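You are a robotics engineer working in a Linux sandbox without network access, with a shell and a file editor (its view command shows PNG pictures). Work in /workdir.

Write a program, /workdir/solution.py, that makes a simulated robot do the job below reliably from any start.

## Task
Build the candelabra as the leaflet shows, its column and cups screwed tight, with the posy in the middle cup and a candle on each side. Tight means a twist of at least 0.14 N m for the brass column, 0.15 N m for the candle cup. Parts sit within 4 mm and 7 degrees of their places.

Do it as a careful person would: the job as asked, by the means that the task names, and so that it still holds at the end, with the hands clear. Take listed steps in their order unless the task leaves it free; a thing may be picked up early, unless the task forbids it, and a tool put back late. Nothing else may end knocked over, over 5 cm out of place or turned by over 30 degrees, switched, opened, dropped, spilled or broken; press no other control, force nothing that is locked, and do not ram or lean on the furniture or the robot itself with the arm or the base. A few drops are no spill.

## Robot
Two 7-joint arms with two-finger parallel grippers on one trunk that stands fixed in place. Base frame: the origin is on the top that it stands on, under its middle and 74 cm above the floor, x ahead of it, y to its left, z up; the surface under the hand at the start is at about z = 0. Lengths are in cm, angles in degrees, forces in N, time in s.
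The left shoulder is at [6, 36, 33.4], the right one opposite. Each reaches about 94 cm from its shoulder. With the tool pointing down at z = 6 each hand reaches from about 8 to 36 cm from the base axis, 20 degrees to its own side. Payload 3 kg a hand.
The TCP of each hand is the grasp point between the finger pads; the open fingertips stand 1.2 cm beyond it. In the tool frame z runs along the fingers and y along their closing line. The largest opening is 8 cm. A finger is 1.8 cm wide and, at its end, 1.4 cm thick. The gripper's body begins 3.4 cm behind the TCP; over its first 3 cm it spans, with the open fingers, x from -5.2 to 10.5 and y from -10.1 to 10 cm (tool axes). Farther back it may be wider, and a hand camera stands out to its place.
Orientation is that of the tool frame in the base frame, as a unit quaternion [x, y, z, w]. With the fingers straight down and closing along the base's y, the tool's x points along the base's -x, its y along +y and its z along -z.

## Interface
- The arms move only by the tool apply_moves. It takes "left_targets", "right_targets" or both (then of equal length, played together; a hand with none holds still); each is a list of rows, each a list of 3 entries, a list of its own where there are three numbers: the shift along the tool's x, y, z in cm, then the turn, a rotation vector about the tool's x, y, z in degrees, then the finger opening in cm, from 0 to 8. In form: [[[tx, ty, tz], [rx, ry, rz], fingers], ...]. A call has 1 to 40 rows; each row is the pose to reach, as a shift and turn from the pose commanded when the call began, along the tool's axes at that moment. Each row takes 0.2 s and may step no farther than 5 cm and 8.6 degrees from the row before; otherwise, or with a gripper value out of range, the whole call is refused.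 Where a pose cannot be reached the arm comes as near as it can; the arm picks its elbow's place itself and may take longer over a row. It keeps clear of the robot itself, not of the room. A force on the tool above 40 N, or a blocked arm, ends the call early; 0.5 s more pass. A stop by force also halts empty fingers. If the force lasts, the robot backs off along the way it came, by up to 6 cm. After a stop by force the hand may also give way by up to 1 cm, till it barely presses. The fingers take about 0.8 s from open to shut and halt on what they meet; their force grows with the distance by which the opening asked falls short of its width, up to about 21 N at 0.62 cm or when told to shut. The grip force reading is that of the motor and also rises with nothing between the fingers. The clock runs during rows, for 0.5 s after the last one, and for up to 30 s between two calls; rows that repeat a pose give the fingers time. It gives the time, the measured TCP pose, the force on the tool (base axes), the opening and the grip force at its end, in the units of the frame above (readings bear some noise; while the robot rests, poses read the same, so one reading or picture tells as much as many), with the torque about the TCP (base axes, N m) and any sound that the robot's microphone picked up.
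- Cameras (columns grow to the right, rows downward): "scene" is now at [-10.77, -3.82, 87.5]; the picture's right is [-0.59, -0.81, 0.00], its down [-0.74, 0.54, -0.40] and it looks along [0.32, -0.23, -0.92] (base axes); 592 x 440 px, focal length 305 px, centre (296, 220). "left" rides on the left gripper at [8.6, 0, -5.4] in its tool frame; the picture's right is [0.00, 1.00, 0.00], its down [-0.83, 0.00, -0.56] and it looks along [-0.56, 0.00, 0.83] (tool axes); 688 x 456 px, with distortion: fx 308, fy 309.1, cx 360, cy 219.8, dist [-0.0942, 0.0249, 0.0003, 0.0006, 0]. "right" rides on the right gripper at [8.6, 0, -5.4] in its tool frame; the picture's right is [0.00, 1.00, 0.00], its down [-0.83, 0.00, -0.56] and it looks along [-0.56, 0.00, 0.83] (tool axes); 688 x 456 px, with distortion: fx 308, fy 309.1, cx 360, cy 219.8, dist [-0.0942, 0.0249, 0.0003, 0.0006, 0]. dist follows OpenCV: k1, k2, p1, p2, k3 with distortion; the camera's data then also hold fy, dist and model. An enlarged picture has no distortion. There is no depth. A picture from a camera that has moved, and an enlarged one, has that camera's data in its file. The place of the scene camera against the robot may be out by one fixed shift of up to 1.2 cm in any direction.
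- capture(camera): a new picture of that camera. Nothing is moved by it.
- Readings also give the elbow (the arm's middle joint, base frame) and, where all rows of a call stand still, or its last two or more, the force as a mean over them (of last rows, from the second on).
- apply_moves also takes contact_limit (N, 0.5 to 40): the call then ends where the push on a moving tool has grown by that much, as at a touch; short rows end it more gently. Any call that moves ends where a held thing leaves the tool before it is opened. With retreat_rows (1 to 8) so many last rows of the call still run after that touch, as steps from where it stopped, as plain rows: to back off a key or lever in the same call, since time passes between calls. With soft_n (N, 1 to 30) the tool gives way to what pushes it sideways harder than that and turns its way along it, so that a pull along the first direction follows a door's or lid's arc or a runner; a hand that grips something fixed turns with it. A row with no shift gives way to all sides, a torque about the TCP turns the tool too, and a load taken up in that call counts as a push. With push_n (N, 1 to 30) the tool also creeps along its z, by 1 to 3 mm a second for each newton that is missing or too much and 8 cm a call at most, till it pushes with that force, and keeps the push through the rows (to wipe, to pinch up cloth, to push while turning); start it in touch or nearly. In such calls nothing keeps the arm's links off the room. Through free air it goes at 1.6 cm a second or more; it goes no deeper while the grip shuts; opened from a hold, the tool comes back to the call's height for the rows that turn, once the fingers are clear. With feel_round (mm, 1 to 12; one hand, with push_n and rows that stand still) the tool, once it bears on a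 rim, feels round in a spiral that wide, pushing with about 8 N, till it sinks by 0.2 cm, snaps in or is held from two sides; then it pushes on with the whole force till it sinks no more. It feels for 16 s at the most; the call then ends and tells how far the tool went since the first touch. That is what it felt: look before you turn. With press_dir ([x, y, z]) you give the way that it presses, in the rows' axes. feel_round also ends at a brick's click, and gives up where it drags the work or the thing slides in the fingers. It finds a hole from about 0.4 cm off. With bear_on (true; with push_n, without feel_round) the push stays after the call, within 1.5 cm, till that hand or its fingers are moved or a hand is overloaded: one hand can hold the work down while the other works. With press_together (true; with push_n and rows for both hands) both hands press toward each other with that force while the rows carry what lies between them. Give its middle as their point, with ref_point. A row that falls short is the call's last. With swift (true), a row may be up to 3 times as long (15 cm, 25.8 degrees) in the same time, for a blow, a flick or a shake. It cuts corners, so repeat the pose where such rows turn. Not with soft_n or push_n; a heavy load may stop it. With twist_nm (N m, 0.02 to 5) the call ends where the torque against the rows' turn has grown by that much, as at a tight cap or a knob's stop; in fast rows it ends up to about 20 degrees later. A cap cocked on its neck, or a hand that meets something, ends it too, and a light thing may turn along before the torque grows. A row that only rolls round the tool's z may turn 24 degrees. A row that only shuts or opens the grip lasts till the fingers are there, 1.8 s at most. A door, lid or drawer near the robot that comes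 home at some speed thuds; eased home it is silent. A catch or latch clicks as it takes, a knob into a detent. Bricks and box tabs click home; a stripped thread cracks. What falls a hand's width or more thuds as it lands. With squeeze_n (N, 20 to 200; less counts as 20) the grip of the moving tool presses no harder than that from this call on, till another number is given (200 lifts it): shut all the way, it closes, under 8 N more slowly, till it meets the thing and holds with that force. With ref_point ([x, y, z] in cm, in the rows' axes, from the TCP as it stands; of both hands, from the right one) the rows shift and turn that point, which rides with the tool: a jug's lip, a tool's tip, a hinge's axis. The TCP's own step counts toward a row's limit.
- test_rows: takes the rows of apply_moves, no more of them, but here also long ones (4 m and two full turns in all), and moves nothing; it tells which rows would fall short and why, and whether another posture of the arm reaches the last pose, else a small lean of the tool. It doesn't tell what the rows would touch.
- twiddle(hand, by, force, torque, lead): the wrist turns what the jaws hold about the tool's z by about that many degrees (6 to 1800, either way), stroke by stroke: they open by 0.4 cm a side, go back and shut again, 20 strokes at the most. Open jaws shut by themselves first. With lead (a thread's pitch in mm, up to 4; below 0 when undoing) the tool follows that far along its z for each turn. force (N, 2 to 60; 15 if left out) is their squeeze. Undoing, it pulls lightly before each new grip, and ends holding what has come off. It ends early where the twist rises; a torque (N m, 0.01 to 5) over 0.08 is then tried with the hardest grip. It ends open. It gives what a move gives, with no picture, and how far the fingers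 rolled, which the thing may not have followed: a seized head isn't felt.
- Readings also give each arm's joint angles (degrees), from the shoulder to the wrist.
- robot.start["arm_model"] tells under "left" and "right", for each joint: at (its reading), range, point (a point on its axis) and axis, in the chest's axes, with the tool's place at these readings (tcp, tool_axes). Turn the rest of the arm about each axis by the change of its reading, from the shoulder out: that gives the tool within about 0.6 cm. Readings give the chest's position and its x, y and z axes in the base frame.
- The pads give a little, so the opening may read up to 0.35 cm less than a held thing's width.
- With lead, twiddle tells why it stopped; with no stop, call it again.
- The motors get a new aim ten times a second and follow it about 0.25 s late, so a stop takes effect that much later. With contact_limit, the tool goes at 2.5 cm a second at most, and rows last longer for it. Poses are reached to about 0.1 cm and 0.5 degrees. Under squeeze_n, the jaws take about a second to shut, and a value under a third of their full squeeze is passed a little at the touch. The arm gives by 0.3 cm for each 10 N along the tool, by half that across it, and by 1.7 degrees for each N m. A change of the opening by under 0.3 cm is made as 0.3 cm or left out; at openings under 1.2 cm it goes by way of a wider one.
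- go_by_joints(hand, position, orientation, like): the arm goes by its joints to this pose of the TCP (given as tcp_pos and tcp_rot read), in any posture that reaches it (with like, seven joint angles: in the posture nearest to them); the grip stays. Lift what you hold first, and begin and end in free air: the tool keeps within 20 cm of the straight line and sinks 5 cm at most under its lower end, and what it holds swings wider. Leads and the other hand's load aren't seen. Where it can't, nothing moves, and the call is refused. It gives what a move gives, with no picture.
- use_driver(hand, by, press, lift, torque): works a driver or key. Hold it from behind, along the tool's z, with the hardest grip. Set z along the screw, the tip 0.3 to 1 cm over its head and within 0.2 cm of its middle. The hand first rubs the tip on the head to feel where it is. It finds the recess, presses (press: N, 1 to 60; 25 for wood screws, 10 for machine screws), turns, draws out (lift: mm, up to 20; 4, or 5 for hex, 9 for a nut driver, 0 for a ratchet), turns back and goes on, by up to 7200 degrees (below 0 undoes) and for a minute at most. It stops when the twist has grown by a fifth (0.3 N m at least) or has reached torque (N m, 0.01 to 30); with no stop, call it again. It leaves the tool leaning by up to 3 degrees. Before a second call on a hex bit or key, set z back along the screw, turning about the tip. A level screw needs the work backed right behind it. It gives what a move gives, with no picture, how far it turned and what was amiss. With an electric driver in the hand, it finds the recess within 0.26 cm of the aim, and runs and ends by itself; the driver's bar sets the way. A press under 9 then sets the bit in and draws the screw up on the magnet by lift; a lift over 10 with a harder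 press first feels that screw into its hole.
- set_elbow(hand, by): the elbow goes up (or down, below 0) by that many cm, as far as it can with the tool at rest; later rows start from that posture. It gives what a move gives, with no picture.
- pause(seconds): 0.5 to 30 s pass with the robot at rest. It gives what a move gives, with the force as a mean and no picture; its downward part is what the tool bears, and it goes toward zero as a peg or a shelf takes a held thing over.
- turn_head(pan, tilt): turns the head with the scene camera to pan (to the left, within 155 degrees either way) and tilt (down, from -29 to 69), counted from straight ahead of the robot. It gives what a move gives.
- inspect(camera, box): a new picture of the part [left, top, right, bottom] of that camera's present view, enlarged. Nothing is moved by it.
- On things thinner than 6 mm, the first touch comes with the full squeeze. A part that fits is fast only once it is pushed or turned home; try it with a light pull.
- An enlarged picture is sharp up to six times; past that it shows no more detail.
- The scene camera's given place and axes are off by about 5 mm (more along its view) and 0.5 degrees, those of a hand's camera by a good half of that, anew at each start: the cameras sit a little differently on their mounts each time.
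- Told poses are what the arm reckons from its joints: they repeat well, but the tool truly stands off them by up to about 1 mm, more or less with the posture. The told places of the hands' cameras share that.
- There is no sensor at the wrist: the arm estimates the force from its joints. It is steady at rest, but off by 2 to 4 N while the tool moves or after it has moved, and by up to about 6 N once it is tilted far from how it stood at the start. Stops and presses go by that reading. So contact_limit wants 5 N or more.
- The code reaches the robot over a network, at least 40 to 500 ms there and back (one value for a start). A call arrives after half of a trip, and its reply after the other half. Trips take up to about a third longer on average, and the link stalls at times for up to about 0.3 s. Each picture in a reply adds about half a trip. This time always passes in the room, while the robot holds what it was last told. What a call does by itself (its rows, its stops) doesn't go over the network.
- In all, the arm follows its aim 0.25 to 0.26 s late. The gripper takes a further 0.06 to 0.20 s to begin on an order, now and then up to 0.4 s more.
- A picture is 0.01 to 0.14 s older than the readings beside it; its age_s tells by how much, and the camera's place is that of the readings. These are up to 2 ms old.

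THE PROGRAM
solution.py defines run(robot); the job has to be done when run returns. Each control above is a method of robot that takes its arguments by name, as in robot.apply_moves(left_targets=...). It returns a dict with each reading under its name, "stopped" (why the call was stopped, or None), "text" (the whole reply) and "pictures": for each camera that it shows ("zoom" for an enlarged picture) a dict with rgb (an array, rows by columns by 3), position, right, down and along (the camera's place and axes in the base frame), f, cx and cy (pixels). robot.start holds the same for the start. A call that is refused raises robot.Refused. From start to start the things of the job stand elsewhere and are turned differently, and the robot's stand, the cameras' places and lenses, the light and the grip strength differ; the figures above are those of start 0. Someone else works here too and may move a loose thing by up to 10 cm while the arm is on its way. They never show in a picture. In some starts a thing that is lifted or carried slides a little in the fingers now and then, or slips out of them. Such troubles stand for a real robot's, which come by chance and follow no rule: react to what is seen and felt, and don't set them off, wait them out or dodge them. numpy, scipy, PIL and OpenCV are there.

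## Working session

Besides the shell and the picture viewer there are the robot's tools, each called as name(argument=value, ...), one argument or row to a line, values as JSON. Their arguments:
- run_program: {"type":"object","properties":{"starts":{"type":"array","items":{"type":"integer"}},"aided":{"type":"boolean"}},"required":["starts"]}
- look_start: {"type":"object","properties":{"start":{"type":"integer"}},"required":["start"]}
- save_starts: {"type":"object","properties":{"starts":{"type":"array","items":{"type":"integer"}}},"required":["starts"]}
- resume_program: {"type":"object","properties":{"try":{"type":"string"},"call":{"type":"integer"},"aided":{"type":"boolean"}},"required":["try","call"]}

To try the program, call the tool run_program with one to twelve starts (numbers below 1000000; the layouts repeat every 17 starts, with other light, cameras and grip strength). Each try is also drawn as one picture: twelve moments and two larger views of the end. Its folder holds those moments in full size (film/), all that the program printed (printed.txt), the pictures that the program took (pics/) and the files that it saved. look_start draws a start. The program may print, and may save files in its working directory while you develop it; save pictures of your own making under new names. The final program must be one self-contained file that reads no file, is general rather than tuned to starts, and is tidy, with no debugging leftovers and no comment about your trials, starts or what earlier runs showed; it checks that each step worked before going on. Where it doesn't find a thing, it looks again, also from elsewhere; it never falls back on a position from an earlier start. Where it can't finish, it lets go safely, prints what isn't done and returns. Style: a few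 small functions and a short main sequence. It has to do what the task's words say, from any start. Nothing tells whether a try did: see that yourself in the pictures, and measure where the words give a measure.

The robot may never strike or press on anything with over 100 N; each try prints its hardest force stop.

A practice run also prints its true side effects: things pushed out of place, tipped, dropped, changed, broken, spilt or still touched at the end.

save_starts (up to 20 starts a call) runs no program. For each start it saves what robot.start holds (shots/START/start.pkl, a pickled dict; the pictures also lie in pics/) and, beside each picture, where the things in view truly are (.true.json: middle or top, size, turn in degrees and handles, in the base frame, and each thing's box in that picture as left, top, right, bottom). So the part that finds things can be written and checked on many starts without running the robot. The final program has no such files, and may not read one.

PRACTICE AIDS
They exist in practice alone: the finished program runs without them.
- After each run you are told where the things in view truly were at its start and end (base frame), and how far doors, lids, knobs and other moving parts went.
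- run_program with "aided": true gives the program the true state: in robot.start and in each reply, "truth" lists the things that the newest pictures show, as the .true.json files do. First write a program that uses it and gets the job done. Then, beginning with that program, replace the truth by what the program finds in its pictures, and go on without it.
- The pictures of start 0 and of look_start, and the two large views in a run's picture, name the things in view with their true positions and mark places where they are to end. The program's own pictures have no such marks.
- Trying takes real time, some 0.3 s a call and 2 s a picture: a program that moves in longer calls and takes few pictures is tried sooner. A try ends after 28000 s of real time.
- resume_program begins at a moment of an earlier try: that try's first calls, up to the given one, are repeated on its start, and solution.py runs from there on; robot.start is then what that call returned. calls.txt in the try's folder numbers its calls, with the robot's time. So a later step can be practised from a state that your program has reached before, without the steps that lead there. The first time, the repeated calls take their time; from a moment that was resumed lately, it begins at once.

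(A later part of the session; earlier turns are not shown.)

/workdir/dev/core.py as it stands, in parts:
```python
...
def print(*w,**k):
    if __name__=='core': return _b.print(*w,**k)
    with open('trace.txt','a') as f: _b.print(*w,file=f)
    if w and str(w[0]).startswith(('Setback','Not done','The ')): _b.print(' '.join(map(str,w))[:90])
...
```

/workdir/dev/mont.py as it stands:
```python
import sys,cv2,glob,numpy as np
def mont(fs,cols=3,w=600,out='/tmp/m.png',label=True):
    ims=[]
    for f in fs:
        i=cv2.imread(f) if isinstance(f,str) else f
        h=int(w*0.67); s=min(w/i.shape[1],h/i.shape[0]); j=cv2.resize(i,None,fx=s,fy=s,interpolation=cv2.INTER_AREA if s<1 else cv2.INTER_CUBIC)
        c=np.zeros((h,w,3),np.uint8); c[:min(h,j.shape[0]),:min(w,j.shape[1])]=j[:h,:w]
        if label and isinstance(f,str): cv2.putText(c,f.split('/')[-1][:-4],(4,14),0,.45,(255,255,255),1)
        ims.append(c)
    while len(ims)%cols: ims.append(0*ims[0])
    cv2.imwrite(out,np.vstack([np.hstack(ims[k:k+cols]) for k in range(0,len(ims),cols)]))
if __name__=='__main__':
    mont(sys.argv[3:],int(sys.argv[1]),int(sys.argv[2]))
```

run_program(
  starts=[39,40,42,44,45,46,49,35,41,48],
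  aided=true,
)

```text
start 39: the program ran to its end; ended at 1674 s after 1009 calls; force stops 1, the hardest at 40 N; side effects: none; picture: runs/038_start39/film.png
truly, at the start (base frame, cm): candelabra foot middle [15.4, -6.0, 1.7], turned -89.0 degrees; candelabra branch middle [42.4, -1.0, 1.3], turned 87.0 degrees; drip dish middle [25.7, 36.6, 2.2], turned 87.0 degrees; drip dish middle [32.7, 36.2, 2.2], turned 87.0 degrees; drip dish middle [39.7, 35.9, 2.2], turned 87.0 degrees; short dinner candle middle [23.8, -17.6, 7.1], turned 84.0 degrees; short dinner candle middle [30.5, -18.3, 7.1], turned 84.0 degrees; taped posy middle [14.8, 8.0, 1.9], turned -76.0 degrees; brass column middle [14.3, 15.9, 1.4], turned 2.0 degrees; candle cup middle [15.0, 24.6, 1.7], turned 46.0 degrees; candle cup middle [25.9, 4.7, 1.7], turned -29.0 degrees; candle cup middle [39.3, 29.1, 2.5], turned 87.0 degrees; candelabra leaflet middle [56.1, 2.2, 13.3], turned -96.0 degrees; red ranunculus middle [35.4, 52.0, 8.7], turned 90.0 degrees; white rose middle [31.8, 46.0, 8.9], turned 90.0 degrees; purple rose middle [28.3, 52.0, 8.9], turned 90.0 degrees
truly, at the end (base frame, cm): candelabra foot middle [40.1, -22.4, 1.7], turned -165.0 degrees; candelabra branch middle [40.1, -22.4, 11.0], turned 83.0 degrees; drip dish middle [41.0, -13.7, 14.0], turned -40.0 degrees; drip dish middle [39.0, -31.1, 14.0], turned 179.0 degrees; drip dish middle [40.0, -22.4, 14.0], turned -64.0 degrees; short dinner candle middle [39.0, -31.1, 21.1], turned -43.0 degrees; short dinner candle middle [41.1, -13.7, 21.1], turned 33.0 degrees; taped posy middle [40.0, -22.4, 19.6], turned -88.0 degrees; brass column middle [40.1, -22.4, 6.1], turned 30.0 degrees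; candle cup middle [40.1, -22.4, 15.5], turned 32.0 degrees; candle cup middle [39.0, -31.1, 15.5], turned -84.0 degrees; candle cup middle [41.1, -13.7, 15.5], turned -16.0 degrees; yellow ranunculus middle [21.4, 52.0, 8.6], turned 90.0 degrees; purple rose middle [28.3, 52.0, 8.9], turned 90.0 degrees; pink dahlia middle [24.9, 46.0, 8.6], turned 90.0 degrees
truly, parts that move: brown carton left top flap turns from 90 (shut) to 0 (open) degrees: 0 at the start, 0 to 0 on the way, 0 at the end; brown carton left wall turns from 90 (shut) to 0 (open) degrees: 2 at the start, 2 to 2 on the way, 2 at the end
Setback: the dish does not go into its place
The candelabra is built.

start 40: the program ran to its end; ended at 932 s after 562 calls; force stops 1, the hardest at 40 N; side effects: cb dish2 is still touched; picture: runs/038_start40/film.png
truly, at the start (base frame, cm): candelabra foot middle [12.3, 7.0, 1.7], turned -89.0 degrees; candelabra branch middle [28.4, 0.8, 1.3], turned -86.0 degrees; drip dish middle [22.7, 34.6, 2.2], turned 99.0 degrees; drip dish middle [29.6, 35.7, 2.2], turned 99.0 degrees; drip dish middle [36.6, 36.8, 2.2], turned 99.0 degrees; short dinner candle middle [20.2, -21.2, 7.1], turned 52.0 degrees; short dinner candle middle [25.6, -25.4, 7.1], turned 52.0 degrees; taped posy middle [18.2, -11.9, 1.9], turned -118.0 degrees; brass column middle [27.1, 17.3, 1.4], turned -146.0 degrees; candle cup middle [23.8, 27.9, 2.5], turned 99.0 degrees; candle cup middle [30.7, 29.0, 2.5], turned 99.0 degrees; candle cup middle [37.6, 30.1, 2.5], turned 99.0 degrees; red ranunculus middle [35.3, 52.0, 8.7], turned 90.0 degrees; candelabra leaflet middle [55.3, 4.1, 13.3], turned -88.0 degrees; white rose middle [31.8, 46.0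, 8.9], turned 90.0 degrees; purple rose middle [28.3, 52.0, 8.9], turned 90.0 degrees
truly, at the end (base frame, cm): candelabra foot middle [37.1, -16.4, 1.7], turned 179.0 degrees; candelabra branch middle [37.1, -16.4, 11.0], turned -60.0 degrees; drip dish middle [22.7, 34.6, 2.2], turned 99.0 degrees; drip dish middle [29.6, 35.7, 2.2], turned 99.0 degrees; drip dish middle [6.1, 67.4, 44.6], turned 98.0 degrees; short dinner candle middle [20.2, -21.2, 7.1], turned 52.0 degrees; short dinner candle middle [25.6, -25.4, 7.1], turned 52.0 degrees; taped posy middle [18.2, -11.9, 1.9], turned -118.0 degrees; brass column middle [37.1, -16.4, 6.1], turned -138.0 degrees; candle cup middle [23.8, 27.9, 2.5], turned 99.0 degrees; candle cup middle [30.7, 29.0, 2.5], turned 99.0 degrees; candle cup middle [37.6, 30.1, 2.5], turned 99.0 degrees; yellow ranunculus middle [21.3, 52.0, 8.6], turned 90.0 degrees; purple rose middle [28.3, 52.0, 8.9], turned 90.0 degrees; pink dahlia middle [24.8, 46.0, 8.6], turned 90.0 degrees
truly, parts that move: brown carton left wall turns from 90 (shut) to 0 (open) degrees: 2 at the start, 2 to 2 on the way, 2 at the end; brown carton left bottom flap turns from 90 (shut) to 0 (open) degrees: 0 at the start, 0 to 0 on the way, 0 at the end
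Setback: the dish does not go into its place
Setback: the dish does not go into its place
Setback: no room for the dish
Setback: no room for the dish
Setback: no room for the dish
Setback: no room for the dish
Setback: no room for the dish
Setback: no room for the dish
Not done: a dish is not in place; a dish is not in place; a dish is not in place; a cup is

start 42: the program ran to its end; ended at 1501 s after 933 calls; force stops 0; side effects: none; picture: runs/038_start42/film.png
truly, at the start (base frame, cm): candelabra foot middle [16.8, -4.0, 1.7], turned 5.0 degrees; candelabra branch middle [43.0, 9.8, 3.5], turned 93.0 degrees; drip dish middle [23.1, 36.0, 2.2], turned 78.0 degrees; drip dish middle [29.9, 34.5, 2.2], turned 78.0 degrees; drip dish middle [36.7, 33.0, 2.2], turned 78.0 degrees; short dinner candle middle [32.4, -16.9, 7.1], turned 77.0 degrees; short dinner candle middle [39.0, -18.4, 7.1], turned 77.0 degrees; taped posy middle [9.8, -21.3, 1.9], turned 29.0 degrees; brass column middle [27.7, 10.4, 1.4], turned -104.0 degrees; candle cup middle [22.4, 18.2, 1.7], turned 64.0 degrees; candle cup middle [26.7, -2.1, 1.7], turned -29.0 degrees; candle cup middle [35.3, 26.4, 2.5], turned 78.0 degrees; red ranunculus middle [35.3, 52.0, 8.7], turned 90.0 degrees; white rose middle [31.8, 46.0, 8.9], turned 90.0 degrees; candelabra leaflet middle [57.1, -1.4, 13.3], turned -88.0 degrees; purple rose middle [28.3, 52.0, 8.9], turned 90.0 degrees
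truly, at the end (base frame, cm): candelabra foot middle [16.6, -3.9, 1.7], turned -3.0 degrees; candelabra branch middle [16.6, -3.8, 11.0], turned 11.0 degrees; drip dish middle [25.1, -2.2, 14.0], turned 87.0 degrees; drip dish middle [8.0, -5.4, 14.0], turned 43.0 degrees; drip dish middle [16.7, -3.9, 14.0], turned 43.0 degrees; short dinner candle middle [25.3, -2.3, 21.1], turned 11.0 degrees; short dinner candle middle [8.0, -5.5, 21.1], turned -15.0 degrees; taped posy middle [16.6, -3.9, 19.6], turned -168.0 degrees; brass column middle [16.6, -3.9, 6.1], turned -25.0 degrees; candle cup middle [25.2, -2.2, 15.5], turned 9.0 degrees; candle cup middle [16.6, -3.8, 15.5], turned -132.0 degrees; candle cup middle [7.9, -5.5, 15.5], turned -25.0 degrees; yellow ranunculus middle [21.3, 52.0, 8.6], turned 90.0 degrees; purple rose middle [28.3, 52.0, 8.9], turned 90.0 degrees; pink dahlia middle [24.8, 46.0, 8.6], turned 90.0 degrees
truly, parts that move: brown carton left top flap turns from 90 (shut) to 0 (open) degrees: 0 at the start, 0 to 0 on the way, 0 at the end; brown carton left wall turns from 90 (shut) to 0 (open) degrees: 2 at the start, 2 to 2 on the way, 2 at the end
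Setback: the column is not where it was seen
The candelabra is built.

start 44: the program ran to its end; ended at 1852 s after 998 calls; force stops 0; side effects: none; picture: runs/038_start44/film.png
truly, at the start (base frame, cm): candelabra foot middle [23.5, 6.8, 1.7], turned -176.0 degrees; candelabra branch middle [36.1, 5.9, 4.4], turned -93.0 degrees; drip dish middle [25.7, 30.2, 2.2], turned 88.0 degrees; drip dish middle [32.7, 30.0, 2.2], turned 88.0 degrees; drip dish middle [39.7, 29.8, 2.2], turned 88.0 degrees; short dinner candle middle [30.9, -15.0, 7.1], turned 92.0 degrees; short dinner candle middle [37.7, -14.7, 7.1], turned 92.0 degrees; taped posy middle [9.2, 4.9, 1.9], turned 94.0 degrees; brass column middle [10.7, -6.4, 1.4], turned -172.0 degrees; candle cup middle [9.6, 23.0, 1.7], turned 31.0 degrees; candle cup middle [31.2, 23.1, 2.5], turned 65.0 degrees; candle cup middle [39.5, 23.0, 2.5], turned 88.0 degrees; white rose middle [31.8, 46.0, 8.9], turned 90.0 degrees; red ranunculus middle [35.4, 52.0, 8.7], turned 90.0 degrees; purple rose middle [28.3, 52.0, 8.9], turned 90.0 degrees; pink dahlia middle [24.9, 46.0, 8.6], turned 90.0 degrees
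truly, at the end (base frame, cm): candelabra foot middle [24.1, 7.0, 1.7], turned 175.0 degrees; candelabra branch middle [24.1, 7.0, 11.0], turned -104.0 degrees; drip dish middle [26.2, 15.5, 14.0], turned 16.0 degrees; drip dish middle [22.1, -1.5, 14.0], turned -13.0 degrees; drip dish middle [24.2, 7.0, 14.0], turned 76.0 degrees; short dinner candle middle [26.3, 15.6, 21.1], turned 64.0 degrees; short dinner candle middle [22.1, -1.5, 21.1], turned 77.0 degrees; taped posy middle [24.1, 7.0, 19.6], turned -54.0 degrees; brass column middle [24.1, 7.0, 6.1], turned 145.0 degrees; candle cup middle [24.1, 7.0, 15.5], turned 143.0 degrees; candle cup middle [26.2, 15.6, 15.5], turned 112.0 degrees; candle cup middle [22.1, -1.5, 15.5], turned 65.0 degrees; yellow ranunculus middle [21.4, 52.0, 8.6], turned 90.0 degrees; purple rose middle [28.3, 52.0, 8.9], turned 90.0 degrees; pink dahlia middle [24.9, 46.0, 8.6], turned 90.0 degrees
truly, parts that move: brown carton left top flap turns from 90 (shut) to 0 (open) degrees: 0 at the start, 0 to 0 on the way, 0 at the end; brown carton left wall turns from 90 (shut) to 0 (open) degrees: 2 at the start, 2 to 2 on the way, 2 at the end; brown carton left bottom flap turns from 90 (shut) to 0 (open) degrees: 0 at the start, 0 to 0 on the way, 0 at the end
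Setback: the column slipped from the fingers
Setback: the posy could not be gripped
The candelabra is built.

start 45: the program ran to its end; ended at 986 s after 544 calls; force stops 1, the hardest at 40 N; side effects: none; picture: runs/038_start45/film.png
truly, at the start (base frame, cm): candelabra foot middle [15.3, 1.7, 1.7], turned -13.0 degrees; candelabra branch middle [35.9, -0.9, 4.4], turned -124.0 degrees; drip dish middle [21.7, 37.0, 2.2], turned 74.0 degrees; drip dish middle [28.4, 35.1, 2.2], turned 74.0 degrees; drip dish middle [35.2, 33.1, 2.2], turned 74.0 degrees; short dinner candle middle [25.6, -17.1, 7.1], turned 76.0 degrees; short dinner candle middle [32.2, -18.8, 7.1], turned 76.0 degrees; taped posy middle [12.0, -16.5, 1.9], turned 167.0 degrees; brass column middle [13.0, 15.0, 1.4], turned 60.0 degrees; candle cup middle [19.8, 30.5, 2.5], turned 74.0 degrees; candle cup middle [25.7, 27.8, 2.5], turned 163.0 degrees; candle cup middle [34.9, 26.1, 2.5], turned -97.0 degrees; red ranunculus middle [35.4, 52.0, 8.7], turned 90.0 degrees; white rose middle [31.8, 46.0, 8.9], turned 90.0 degrees; candelabra leaflet middle [55.8, 8.3, 13.3], turned -92.0 degrees; purple rose middle [28.3, 52.0, 8.9], turned 90.0 degrees
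truly, at the end (base frame, cm): candelabra foot middle [27.9, 4.7, 1.7], turned -77.0 degrees; candelabra branch middle [27.9, 4.7, 11.0], turned -135.0 degrees; drip dish middle [21.7, 37.0, 2.2], turned 74.0 degrees; drip dish middle [27.8, 4.8, 14.1], turned 74.0 degrees; drip dish middle [37.1, -55.3, 0.6], turned -71.0 degrees; short dinner candle middle [25.6, -17.1, 7.1], turned 76.0 degrees; short dinner candle middle [32.2, -18.8, 7.1], turned 76.0 degrees; taped posy middle [12.0, -16.5, 1.9], turned 167.0 degrees; brass column middle [27.9, 4.7, 6.1], turned 15.0 degrees; candle cup middle [19.8, 30.5, 2.5], turned 74.0 degrees; candle cup middle [25.7, 27.8, 2.5], turned 163.0 degrees; candle cup middle [34.9, 26.1, 2.5], turned -97.0 degrees; yellow ranunculus middle [21.4, 52.0, 8.6], turned 90.0 degrees; purple rose middle [28.3, 52.0, 8.9], turned 90.0 degrees; pink dahlia middle [24.9, 46.0, 8.6], turned 90.0 degrees
truly, parts that move: brown carton left top flap turns from 90 (shut) to 0 (open) degrees: 0 at the start, 0 to 0 on the way, 0 at the end; brown carton left wall turns from 90 (shut) to 0 (open) degrees: 2 at the start, 2 to 2 on the way, 2 at the end; brown carton left bottom flap turns from 90 (shut) to 0 (open) degrees: 0 at the start, 0 to 0 on the way, 0 at the end
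Setback: the dish does not go into its place
Setback: the dish slipped from the fingers
Setback: no way to bring a dish to its place
Setback: no way to bring a dish to its place
Setback: no way to bring a dish to its place
Setback: no way to bring a dish to its place
Setback: no way to bring a dish to its place
Not done: a dish is not in place; a dish is not in place; a cup is not in place; a cup is

start 46: the program ran to its end; ended at 906 s after 506 calls; force stops 0; side effects: none; picture: runs/038_start46/film.png
truly, at the start (base frame, cm): candelabra foot middle [22.2, -3.1, 1.7], turned 96.0 degrees; candelabra branch middle [41.0, -11.8, 3.5], turned -82.0 degrees; drip dish middle [23.8, 26.4, 2.2], turned 94.0 degrees; drip dish middle [30.8, 26.8, 2.2], turned 94.0 degrees; drip dish middle [37.8, 27.2, 2.2], turned 94.0 degrees; short dinner candle middle [19.9, -19.1, 7.1], turned 79.0 degrees; short dinner candle middle [26.6, -20.5, 7.1], turned 79.0 degrees; taped posy middle [21.4, -36.0, 1.9], turned -89.0 degrees; brass column middle [11.5, 10.8, 1.4], turned 176.0 degrees; candle cup middle [24.3, 19.6, 2.5], turned 94.0 degrees; candle cup middle [28.4, 8.0, 1.7], turned -180.0 degrees; candle cup middle [38.2, 20.5, 2.5], turned 94.0 degrees; candelabra leaflet middle [57.3, -12.7, 13.3], turned -88.0 degrees; red ranunculus middle [35.4, 42.0, 8.7], turned 90.0 degrees; white rose middle [31.8, 36.0, 8.9], turned 90.0 degrees; purple rose middle [28.3, 42.0, 8.9], turned 90.0 degrees
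truly, at the end (base frame, cm): candelabra foot middle [22.3, -3.0, 1.7], turned 93.0 degrees; candelabra branch middle [40.2, -1.8, 2.6], turned -124.0 degrees; drip dish middle [23.8, 26.4, 2.2], turned 94.0 degrees; drip dish middle [30.8, 26.8, 2.2], turned 94.0 degrees; drip dish middle [37.8, 27.2, 2.2], turned 94.0 degrees; short dinner candle middle [19.9, -19.1, 7.1], turned 79.0 degrees; short dinner candle middle [26.6, -20.5, 7.1], turned 79.0 degrees; taped posy middle [21.4, -36.0, 1.9], turned -89.0 degrees; brass column middle [22.3, -3.0, 6.1], turned 37.0 degrees; candle cup middle [24.3, 19.6, 2.5], turned 94.0 degrees; candle cup middle [28.4, 8.0, 1.7], turned -180.0 degrees; candle cup middle [38.2, 20.5, 2.5], turned 94.0 degrees; yellow ranunculus middle [21.4, 42.0, 8.6], turned 90.0 degrees
Setback: the branch does not go into its place
Setback: the column is not where it was seen
Setback: the branch slipped from the fingers
Setback: no branch is seen
Setback: no branch is seen
Setback: no branch is seen
Setback: no branch is seen
Not done: a branch is not in place; a dish is not in place; a dish is not in place; a dish

start 49: the program ran to its end; ended at 1903 s after 1082 calls; force stops 0; side effects: none; picture: runs/038_start49/film.png
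truly, at the start (base frame, cm): candelabra foot middle [11.1, 9.5, 1.7], turned -88.0 degrees; candelabra branch middle [17.8, -4.8, 3.5], turned 170.0 degrees; drip dish middle [22.7, 33.3, 2.2], turned 85.0 degrees; drip dish middle [29.7, 32.7, 2.2], turned 85.0 degrees; drip dish middle [36.7, 32.1, 2.2], turned 85.0 degrees; short dinner candle middle [26.2, -15.3, 7.1], turned 97.0 degrees; short dinner candle middle [33.0, -14.5, 7.1], turned 97.0 degrees; taped posy middle [8.0, -21.2, 1.9], turned -147.0 degrees; brass column middle [14.0, 18.8, 1.4], turned -6.0 degrees; candle cup middle [22.2, 26.5, 2.5], turned 85.0 degrees; candle cup middle [27.8, 9.3, 1.7], turned -3.0 degrees; candle cup middle [36.1, 25.4, 2.5], turned 85.0 degrees; white rose middle [31.8, 46.0, 8.9], turned 90.0 degrees; red ranunculus middle [35.3, 52.0, 8.7], turned 90.0 degrees; pink dahlia middle [24.8, 46.0, 8.6], turned 90.0 degrees; purple rose middle [28.3, 52.0, 8.9], turned 90.0 degrees
truly, at the end (base frame, cm): candelabra foot middle [26.2, 1.6, 1.7], turned -129.0 degrees; candelabra branch middle [26.3, 1.7, 11.0], turned -137.0 degrees; drip dish middle [32.9, 7.7, 13.6], turned 130.0 degrees; drip dish middle [17.4, 2.3, 0.6], turned -33.0 degrees; drip dish middle [26.6, 1.8, 14.1], turned 86.0 degrees; short dinner candle middle [26.2, -15.3, 7.1], turned 97.0 degrees; short dinner candle middle [17.7, 15.1, 6.3], turned 128.0 degrees; taped posy middle [26.8, 2.0, 19.7], turned -60.0 degrees; brass column middle [26.2, 1.6, 6.1], turned -11.0 degrees; candle cup middle [33.0, 7.8, 15.1], turned 58.0 degrees; candle cup middle [27.8, 9.3, 1.7], turned -3.0 degrees; candle cup middle [26.5, 1.8, 15.6], turned -100.0 degrees; yellow ranunculus middle [21.3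, 52.0, 8.6], turned 90.0 degrees; purple rose middle [28.3, 52.0, 8.9], turned 90.0 degrees; pink dahlia middle [24.8, 46.0, 8.6], turned 90.0 degrees
truly, parts that move: brown carton left top flap turns from 90 (shut) to 0 (open) degrees: 0 at the start, 0 to 0 on the way, 0 at the end; brown carton left wall turns from 90 (shut) to 0 (open) degrees: 2 at the start, 2 to 2 on the way, 2 at the end; brown carton left bottom flap turns from 90 (shut) to 0 (open) degrees: 0 at the start, 0 to 0 on the way, 0 at the end
Setback: the foot is not where it was seen
Setback: the cup is not in its place
Setback: no way to bring a cup to its place
Setback: no way to bring a cup to its place
Setback: the cup is not where it was seen
Setback: the cup is not where it was seen
Setback: the cup is not where it was seen
Not done: a candle is not in place; a candle is not in place; a cup was not felt to get ti

start 35: the program ran to its end; ended at 1554 s after 991 calls; force stops 0; side effects: none; picture: runs/038_start35/film.png
truly, at the start (base frame, cm): candelabra foot middle [23.7, -38.7, 1.7], turned -13.0 degrees; candelabra branch middle [38.6, -38.0, 4.4], turned -83.0 degrees; drip dish middle [21.7, -7.5, 2.2], turned 90.0 degrees; drip dish middle [28.7, -7.5, 2.2], turned 90.0 degrees; drip dish middle [35.7, -7.5, 2.2], turned 90.0 degrees; short dinner candle middle [31.4, -54.5, 7.1], turned 92.0 degrees; short dinner candle middle [38.1, -54.3, 7.1], turned 92.0 degrees; brass column middle [5.4, -11.8, 1.4], turned -171.0 degrees; candle cup middle [15.7, -17.8, 1.5], turned 94.0 degrees; candle cup middle [30.3, -26.3, 1.7], turned -21.0 degrees; candle cup middle [38.4, -21.3, 1.7], turned -161.0 degrees; candle holder block middle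 [31.4, -54.5, 1.5], turned -88.0 degrees; branch holder middle [38.6, -38.0, 1.5], turned -83.0 degrees; candelabra leaflet middle [55.7, -27.8, 13.3], turned -96.0 degrees; white rose middle [31.8, 6.0, 8.9], turned 90.0 degrees; red ranunculus middle [35.4, 12.0, 8.7], turned 90.0 degrees
truly, at the end (base frame, cm): candelabra foot middle [43.1, 0.3, 1.7], turned -51.0 degrees; candelabra branch middle [43.2, 0.3, 11.0], turned 64.0 degrees; drip dish middle [39.3, -7.6, 14.0], turned 63.0 degrees; drip dish middle [43.1, 0.2, 14.0], turned 63.0 degrees; drip dish middle [47.1, 8.1, 14.0], turned 32.0 degrees; short dinner candle middle [47.1, 8.1, 21.1], turned 82.0 degrees; short dinner candle middle [39.2, -7.6, 21.1], turned 96.0 degrees; taped posy middle [43.2, 0.2, 19.6], turned -97.0 degrees; brass column middle [43.1, 0.3, 6.1], turned 17.0 degrees; candle cup middle [43.2, 0.3, 15.5], turned 137.0 degrees; candle cup middle [47.1, 8.1, 15.5], turned 82.0 degrees; candle cup middle [39.3, -7.6, 15.5], turned -122.0 degrees
The candelabra is built.

start 41: the program ran to its end; ended at 672 s after 282 calls; force stops 0; side effects: none; picture: runs/038_start41/film.png
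truly, at the start (base frame, cm): candelabra foot middle [24.3, 0.5, 1.7], turned 170.0 degrees; candelabra branch middle [31.0, 14.0, 3.5], turned -159.0 degrees; drip dish middle [25.5, 35.7, 2.2], turned 69.0 degrees; drip dish middle [32.0, 33.2, 2.2], turned 69.0 degrees; drip dish middle [38.6, 30.7, 2.2], turned 69.0 degrees; short dinner candle middle [16.5, -11.7, 7.1], turned 93.0 degrees; short dinner candle middle [23.3, -11.4, 7.1], turned 93.0 degrees; taped posy middle [5.8, -12.8, 4.7], turned -106.0 degrees; brass column middle [11.3, -2.3, 1.4], turned 112.0 degrees; candle cup middle [3.9, 19.9, 1.7], turned 119.0 degrees; candle cup middle [29.6, 26.8, 2.5], turned 69.0 degrees; candle cup middle [36.2, 24.3, 2.5], turned 69.0 degrees; red ranunculus middle [35.3, 52.0, 8.7], turned 90.0 degrees; white rose middle [31.8, 46.0, 8.9], turned 90.0 degrees; purple rose middle [28.3, 52.0, 8.9], turned 90.0 degrees; candelabra leaflet middle [56.2, 12.0, 13.3], turned -88.0 degrees
truly, at the end (base frame, cm): candelabra foot middle [25.9, 6.5, 1.7], turned 170.0 degrees; candelabra branch middle [31.0, 14.0, 3.5], turned -159.0 degrees; drip dish middle [25.5, 35.7, 2.2], turned 69.0 degrees; drip dish middle [32.0, 33.2, 2.2], turned 69.0 degrees; drip dish middle [38.6, 30.7, 2.2], turned 69.0 degrees; short dinner candle middle [16.6, -12.3, 7.1], turned 95.0 degrees; short dinner candle middle [23.4, -11.7, 7.1], turned 95.0 degrees; taped posy middle [5.8, -12.8, 4.7], turned -106.0 degrees; brass column middle [22.8, -1.0, 1.4], turned 28.0 degrees; candle cup middle [3.9, 19.9, 1.7], turned 119.0 degrees; candle cup middle [29.6, 26.8, 2.5], turned 69.0 degrees; candle cup middle [36.2, 24.3, 2.5], turned 69.0 degrees; yellow ranunculus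 middle [21.3, 52.0, 8.6], turned 90.0 degrees; purple rose middle [28.3, 52.0, 8.9], turned 90.0 degrees; pink dahlia middle [24.8, 46.0, 8.6], turned 90.0 degrees
truly, parts that move: brown carton left wall turns from 90 (shut) to 0 (open) degrees: 2 at the start, 2 to 2 on the way, 2 at the end; brown carton left bottom flap turns from 90 (shut) to 0 (open) degrees: 0 at the start, 0 to 0 on the way, 0 at the end
Setback: the column slipped from the fingers
Setback: no column is seen
Setback: no column is seen
Setback: no column is seen
Setback: no column is seen
Setback: no column is seen
Setback: no column is seen
Not done: a column is not in place; a branch is not in place; a dish is not in place; a di

start 48: the program ran to its end; ended at 1764 s after 1107 calls; force stops 0; side effects: none; picture: runs/038_start48/film.png
truly, at the start (base frame, cm): candelabra foot middle [16.9, 12.8, 1.7], turned 82.0 degrees; candelabra branch middle [37.0, 2.3, 4.4], turned -96.0 degrees; drip dish middle [22.0, 34.6, 2.2], turned 94.0 degrees; drip dish middle [29.0, 35.1, 2.2], turned 94.0 degrees; drip dish middle [35.9, 35.6, 2.2], turned 94.0 degrees; short dinner candle middle [30.1, -16.1, 7.1], turned 87.0 degrees; short dinner candle middle [36.9, -16.6, 7.1], turned 87.0 degrees; taped posy middle [22.2, -4.5, 1.9], turned -77.0 degrees; brass column middle [2.0, 22.9, 1.4], turned -24.0 degrees; candle cup middle [28.8, 14.3, 1.7], turned -149.0 degrees; candle cup middle [31.5, 22.4, 1.5], turned -176.0 degrees; candle cup middle [37.0, 19.4, 1.7], turned -114.0 degrees; white rose middle [31.8, 46.0, 8.9], turned 90.0 degrees; red ranunculus middle [35.3, 52.0, 8.7], turned 90.0 degrees; purple rose middle [28.3, 52.0, 8.9], turned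 90.0 degrees; pink dahlia middle [24.8, 46.0, 8.6], turned 90.0 degrees
truly, at the end (base frame, cm): candelabra foot middle [28.0, 6.1, 1.7], turned -11.0 degrees; candelabra branch middle [28.0, 6.0, 11.0], turned 154.0 degrees; drip dish middle [20.1, 9.8, 14.0], turned 37.0 degrees; drip dish middle [28.0, 6.1, 14.0], turned 37.0 degrees; drip dish middle [35.9, 2.3, 14.0], turned 48.0 degrees; short dinner candle middle [20.1, 9.8, 21.1], turned 91.0 degrees; short dinner candle middle [35.9, 2.2, 21.1], turned 123.0 degrees; taped posy middle [28.0, 6.0, 19.6], turned -19.0 degrees; brass column middle [28.0, 6.1, 6.1], turned -47.0 degrees; candle cup middle [20.1, 9.8, 15.5], turned 137.0 degrees; candle cup middle [28.0, 6.0, 15.5], turned -76.0 degrees; candle cup middle [35.9, 2.2, 15.5], turned -31.0 degrees; yellow ranunculus middle [21.3, 52.0, 8.6], turned 90.0 degrees; purple rose middle [28.3, 52.0, 8.9], turned 90.0 degrees; pink dahlia middle [24.8, 46.0, 8.6], turned 90.0 degrees
truly, parts that move: brown carton left top flap turns from 90 (shut) to 0 (open) degrees: 0 at the start, 0 to 0 on the way, 0 at the end; brown carton left wall turns from 90 (shut) to 0 (open) degrees: 2 at the start, 2 to 2 on the way, 2 at the end; brown carton left bottom flap turns from 90 (shut) to 0 (open) degrees: 0 at the start, 0 to 0 on the way, 0 at the end
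Setback: the cup is not where it was seen
Setback: the cup does not go into its place
The candelabra is built.
```

```bash
cd /workdir; cat dev/lg; dev/lg 038_start40 210 330 800 stroke,yaw
```

```text
#!/usr/bin/env python3
import sys,re
run=sys.argv[1]; w=int(sys.argv[2]) if len(sys.argv)>2 else 170
t0=float(sys.argv[3]) if len(sys.argv)>3 else 0; t1=float(sys.argv[4]) if len(sys.argv)>4 else 1e9
skip=sys.argv[5].split(',') if len(sys.argv)>5 else []
buf=[];t=0
for l in open(f'/workdir/runs/{run}/trace.txt'):
    l=l.rstrip(); m=re.match(r'\[ *(\d+)\]',l)
    if m: t=int(m.group(1))
    if not t0<=t<=t1: continue
    m=re.search(r'stroke (-?\d+) twist (\S+)',l)
    if m: buf.append(m.group(1)+'/'+m.group(2)); continue
    if any(re.search(r'\] +'+s,l) for s in skip): continue
    if buf: print('    ',' '.join(buf)); buf=[]
    print(re.sub(' +',' ',l)[:w])
if buf: print('    ',' '.join(buf))
[ 338] load branch [ 37.02 -16.46 16.21] moved [-0.07 -0.03 -0.02] 1.9deg q 0.66 x 2.34 err [-0.08 -0.06 0.01]
[ 341] support column [ 37.06 -16.38 6.1 ] moved [-0.03 0.04 0. ] 0.0deg q 0.95 x 0.00 err [-0.04 0.02 0. ]
[ 341] load branch [ 37.07 -16.43 16.26] moved [-0.01 -0. 0.04] 0.7deg q 0.72 x 2.34 err [-0.03 -0.03 0.06]
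[ 351] lowered -0.02 [ 0.9 2.8 -4.4] row 30 (right hand): touch
[ 353] sight branch [ 37.1 -16.39 10.93] moved [ 0.05 -0. -0.09] 0.6deg q 0.77 x 0.80 err [-0. 0.01 -0.07]
[ 353] MOVE dish [36.5 36.7 2.2] left lean -15 z1.0 -> 0.0 cost 6.5 cpu 129
[ 382] look dish [36.57 36.85 2.18] moved [0.1 0.15 0.02] 0.0deg q 0.82 x 0.94 err [-0.03 0.05 -0.02]
[ 390] gap 5.08 5.2
[ 400] load dish [ 37.03 -16.45 18.18] moved [-0.03 -0.06 -0.02] 0.7deg q 0.75 x 5.08 err [-0.07 -0.05 0.08]
[ 405] support seat [ 37.07 -16.49 10.99] moved [ 0.01 -0.1 -0.03] 1.6deg q 0.61 x 0.00
[ 405] load dish [ 37.09 -16.61 18.09] moved [ 0.03 -0.21 -0.11] 0.4deg q 0.79 x 5.08 err [ 0.09 -0.31 -0.01]
[ 412] lowered 0.85 [-0.7 -0.7 -0.1] row 10 (left hand): touch
[ 413] lowered 0.85 [-0.5 -2.4 -0.6] row 4 (left hand): touch
[ 419] support seat [ 37.03 -16.43 10.94] moved [-0.09 -0.03 -0.09] 0.2deg q 0.71 x 0.00
[ 419] load dish [ 37.05 -16.48 18.17] moved [-0.01 -0.09 -0.03] 0.2deg q 0.79 x 5.08 err [ 0.05 -0.38 -0.03]
[ 426] lowered 0.85 [-1.1 0.2 0.3] row 10 (left hand): touch
[ 427] lowered 0.85 [-0.5 -0.4 0.3] row 5 (left hand): touch
[ 433] support seat [ 37.12 -16.39 10.97] moved [ 0.09 0.04 -0.05] 0.1deg q 0.70 x 0.00
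[ 433] load dish [ 37.06 -16.41 18.19] moved [-0. -0.01 -0.01] 0.1deg q 0.77 x 5.08 err [ 0.06 -0.41 -0.11]
[ 440] lowered 0.83 [ 0.7 -1.1 0.3] row 11 (left hand): touch
[ 442] lowered 0.83 [ 0.6 -1.7 0.3] row 4 (left hand): touch
Setback: the dish does not go into its place
[ 503] survey 502.9 [('dish', 29.4, 35.6, 2.1, 0), ('dish', 22.6, 34.5, 2.2, 0), ('cup', 23.7, 27.8, 2.5, 0), ('cup', 30.6, 29.1, 2.5, 0), ('cup', 37.6, 30.2, 2.5, 0), ('candle', 20.1, -21.2, 7.1, 0), ('candle'
[ 503] MOVE dish [36.6 36.9 2.2] left lean -15 z1.0 -> 0.0 cost 11.0 cpu 153
[ 529] load dish [ 36.89 -16.64 18.09] moved [0.05 0.06 0.06] 0.3deg q 0.81 x 5.08 err [-0.11 -0.34 -0.01]
[ 533] support seat [ 37.11 -16.38 10.99] moved [ 0.09 -0.01 -0.04] 0.1deg q 0.75 x 0.00
[ 533] load dish [ 37.02 -16.5 18.13] moved [-0. -0.12 -0.07] 0.2deg q 0.72 x 5.08 err [ 0.02 -0.4 -0.07]
[ 540] lowered 0.8 [-0.6 -0.2 0.2] row 11 (left hand): touch
[ 542] lowered 0.8 [-0.1 0.2 0.8] row 5 (left hand): touch
[ 548] support seat [ 37.04 -16.37 11.07] moved [-0.08 0.01 0.05] 0.4deg q 0.46 x 0.00
[ 554] support seat [ 37.1 -16.43 10.97] moved [-0.02 -0.05 -0.06] 0.4deg q 0.69 x 0.00
[ 559] support seat [ 37.07 -16.54 11.01] moved [-0.03 -0.1 0.04] 2.1deg q 0.53 x 0.00
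[ 559] load dish [ 37. -16.31 18.21] moved [-0.02 0.07 0.01] 0.2deg q 0.78 x 5.08 err [ 0. -0.51 0.01]
[ 566] lowered 0.8 [-0.1 -1.5 -0.8] row 10 (left hand): touch
[ 568] lowered 0.79 [-0.9 -1.2 -0.3] row 4 (left hand): touch
[ 574] support seat [ 37.08 -16.44 10.88] moved [-0.02 -0.02 -0.15] 0.1deg q 0.70 x 0.00
[ 574] load dish [ 37.03 -16.39 18.19] moved [ 0. -0.01 -0.01] 0.0deg q 0.75 x 5.08 err [-0.07 -0.39 -0.11]
[ 580] lowered 0.91 [-0.9 -0.8 2.3] row 7 (left hand): touch
[ 581] lowered 0.91 [-1.5 -1.7 0.9] row 4 (left hand): touch
Setback: the dish does not go into its place
[ 642] survey 641.7 [('dish', 22.6, 34.5, 2.2, 0), ('dish', 29.6, 35.6, 2.1, 0), ('cup', 23.7, 27.8, 2.5, 0), ('cup', 37.6, 30.2, 2.5, 0), ('cup', 30.5, 29.1, 2.5, 0), ('candle', 20.1, -21.2, 7.1, 0), ('candle'
Setback: no room for the dish
[ 709] survey 709.2 [('dish', 29.5, 35.4, 2.1, 0), ('dish', 22.6, 34.3, 2.1, 0), ('cup', 23.6, 27.6, 2.5, 0), ('cup', 30.6, 28.7, 2.5, 0), ('cup', 37.4, 29.8, 2.5, 0), ('candle', 20.2, -21.1, 7.1, 0), ('candle'
Setback: no room for the dish
[ 778] survey 778.4 [('dish', 29.5, 35.6, 2.1, 0), ('dish', 22.6, 34.6, 2.2, 0), ('cup', 23.6, 27.9, 2.5, 0), ('cup', 37.4, 30.2, 2.5, 0), ('cup', 30.5, 29.2, 2.5, 0), ('candle', 20.1, -21.2, 7.1, 0), ('candle'
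Setback: no room for the dish
```

```bash
cd /workdir && ls runs/038_start40/f04*dish* runs/038_start40/f05*dish*; python3 dev/mont.py 2 700 runs/038_start40/f0400_load_dish.jpg runs/038_start40/f0405_load_dish.jpg runs/038_start40/f0419_load_dish.jpg runs/038_start40/f0559_load_dish.jpg; for r in 39 45; do echo == $r; dev/lg 038_start$r 170 300 1000 stroke,yaw,survey | grep -B12 -A3 "does not go" | head -40; done
```

```text
runs/038_start40/f0400_load_dish.jpg
runs/038_start40/f0404_load_dish.jpg
runs/038_start40/f0418_load_dish.jpg
runs/038_start40/f0433_load_dish.jpg
runs/038_start40/f0529_load_dish.jpg
runs/038_start40/f0533_load_dish.jpg
runs/038_start40/f0559_load_dish.jpg
runs/038_start40/f0573_load_dish.jpg
== 39
[ 486] support seat [ 39.98 -22.43 10.96] moved [-0.03 -0.01 -0.07] 0.2deg q 0.49 x 0.00
[ 493] support seat [ 40.06 -22.53 11.03] moved [ 0.05 -0.11 0. ] 0.9deg q 0.83 x 0.00
[ 498] support seat [ 40.03 -22.47 11. ] moved [-0.03 0.07 -0.03] 0.6deg q 0.74 x 0.00
[ 498] load dish [ 39.98 -22.46 18.21] moved [-0.1 0.01 0.01] 0.3deg q 0.82 x 5.05 err [ 0.28 0.04 -0.09]
[ 506] lowered 0.83 [-0.3 1.6 2.6] row 11 (left hand): touch
[ 507] lowered 0.83 [-1.4 0.4 1.7] row 5 (left hand): touch
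[ 514] support seat [ 39.98 -22.46 11.05] moved [-0.04 -0. 0.02] 0.2deg q 0.54 x 0.00
[ 520] support seat [ 40.06 -22.52 11.03] moved [ 0.04 -0.07 0.01] 0.8deg q 0.80 x 0.00
[ 526] support seat [ 40.03 -22.52 10.99] moved [-0.02 -0. -0.04] 0.4deg q 0.54 x 0.00
[ 526] load dish [ 40.12 -22.47 18.17] moved [ 0.04 0. -0.03] 0.3deg q 0.81 x 4.99 err [ 0.42 -0.07 -0.13]
[ 533] lowered 0.81 [-0.3 -0.4 1.3] row 12 (left hand): touch
[ 535] lowered 0.81 [-0.1 -0.1 2.1] row 5 (left hand): touch
Setback: the dish does not go into its place
[ 598] MOVE dish [39.6 35.9 2.2] left lean -15 z1.0 -> 0.0 cost 10.8 cpu 229
[ 624] astray left [ 13. 0. -13. -0. 0. 0. -0.] None
[ 628] load dish [ 39.98 -22.42 18.11] moved [-0.35 0.1 0.07] 9.0deg q 0.72 x 4.96 err [-0.02 -0.02 0.01]
== 45
[ 400] lowered 0.91 [ 0.7 -2.9 1.9] row 8 (right hand): touch
[ 401] lowered 0.91 [ 0.3 -3.6 2.1] row 4 (right hand): touch
[ 407] support seat [27.87 4.75 10.96] moved [-0.04 0.06 -0.06] 0.3deg q 0.71 x 0.00
[ 407] load dish [27.88 4.81 18.21] moved [0.02 0.01 0.01] 0.1deg q 0.78 x 5.01 err [-0.22 0.01 -0.09]
[ 414] lowered 0.89 [-0.4 -1.2 -1.4] row 9 (right hand): touch
[ 415] lowered 0.89 [ 0.2 -1.3 -1. ] row 3 (right hand): touch
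[ 421] support seat [27.85 4.75 11.02] moved [-0.04 -0. -0. ] 0.3deg q 0.45 x 0.00
[ 427] support seat [27.87 4.74 10.94] moved [-0.02 -0.01 -0.09] 0.4deg q 0.57 x 0.00
[ 432] support seat [27.88 4.77 11.01] moved [0.01 0.03 0.07] 0.2deg q 0.73 x 0.00
[ 432] load dish [27.83 4.79 18.19] moved [-0.02 -0.01 -0.01] 0.1deg q 0.80 x 5.01 err [-0.27 -0.01 -0.01]
[ 439] lowered 0.86 [ 0.5 -1.4 0.2] row 10 (right hand): touch
[ 440] lowered 0.86 [ 0.4 -1. 0.6] row 4 (right hand): touch
Setback: the dish does not go into its place
[ 497] MOVE dish [35.2 33.1 2.2] right lean -15 z1.0 -> 0.0 cost 10.8 cpu 271
 >> go_by_joints heard: thud
Setback: the dish slipped from the fingers[ WARN:0@0.015] global loadsave.cpp:275 findDecoder imread_('runs/038_start40/f0405_load_dish.jpg'): can't open/read file: check file path/integrity
Traceback (most recent call last):
  File "/workdir/dev/mont.py", line 13, in <module>
    mont(sys.argv[3:],int(sys.argv[1]),int(sys.argv[2]))
    ~~~~^^^^^^^^^^^^^^^^^^^^^^^^^^^^^^^^^^^^^^^^^^^^^^^^
  File "/workdir/dev/mont.py", line 6, in mont
    h=int(w*0.67); s=min(w/i.shape[1],h/i.shape[0]); j=cv2.resize(i,None,fx=s,fy=s,interpolation=cv2.INTER_AREA if s<1 else cv2.INTER_CUBIC)
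                           ^^^^^^^
AttributeError: 'NoneType' object has no attribute 'shape'
```

View /tmp/m.png

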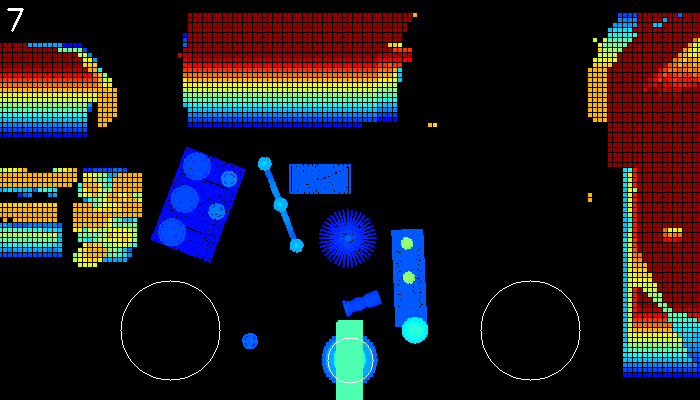

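```bash
cd /workdir && python3 dev/mont.py 2 700 runs/038_start40/f0400_load_dish.jpg runs/038_start40/f0404_load_dish.jpg runs/038_start40/f0418_load_dish.jpg runs/038_start40/f0559_load_dish.jpg; cat > /tmp/q.py <<'EOF'
from mock import *
import json
for run in ('038_start40','038_start39','038_start45'):
    fs=sorted(glob.glob(f'/workdir/runs/{run}/pics/*.json')); print(run,len(fs),fs[100:104])
EOF
./py /tmp/q.py; cat runs/038_start40/pics/050*.json | head -c 1500
```

```text
038_start40 139 ['/workdir/runs/038_start40/pics/472_left.json', '/workdir/runs/038_start40/pics/475_left.json', '/workdir/runs/038_start40/pics/477_left.json', '/workdir/runs/038_start40/pics/479_left.json']
038_start39 214 ['/workdir/runs/038_start39/pics/406_zoom.json', '/workdir/runs/038_start39/pics/408_zoom.json', '/workdir/runs/038_start39/pics/410_zoom.json', '/workdir/runs/038_start39/pics/412_zoom.json']
038_start45 141 ['/workdir/runs/038_start45/pics/437_zoom.json', '/workdir/runs/038_start45/pics/447_left.json', '/workdir/runs/038_start45/pics/451_left.json', '/workdir/runs/038_start45/pics/454_left.json']cat: 'runs/038_start40/pics/050*.json': No such file or directory
```

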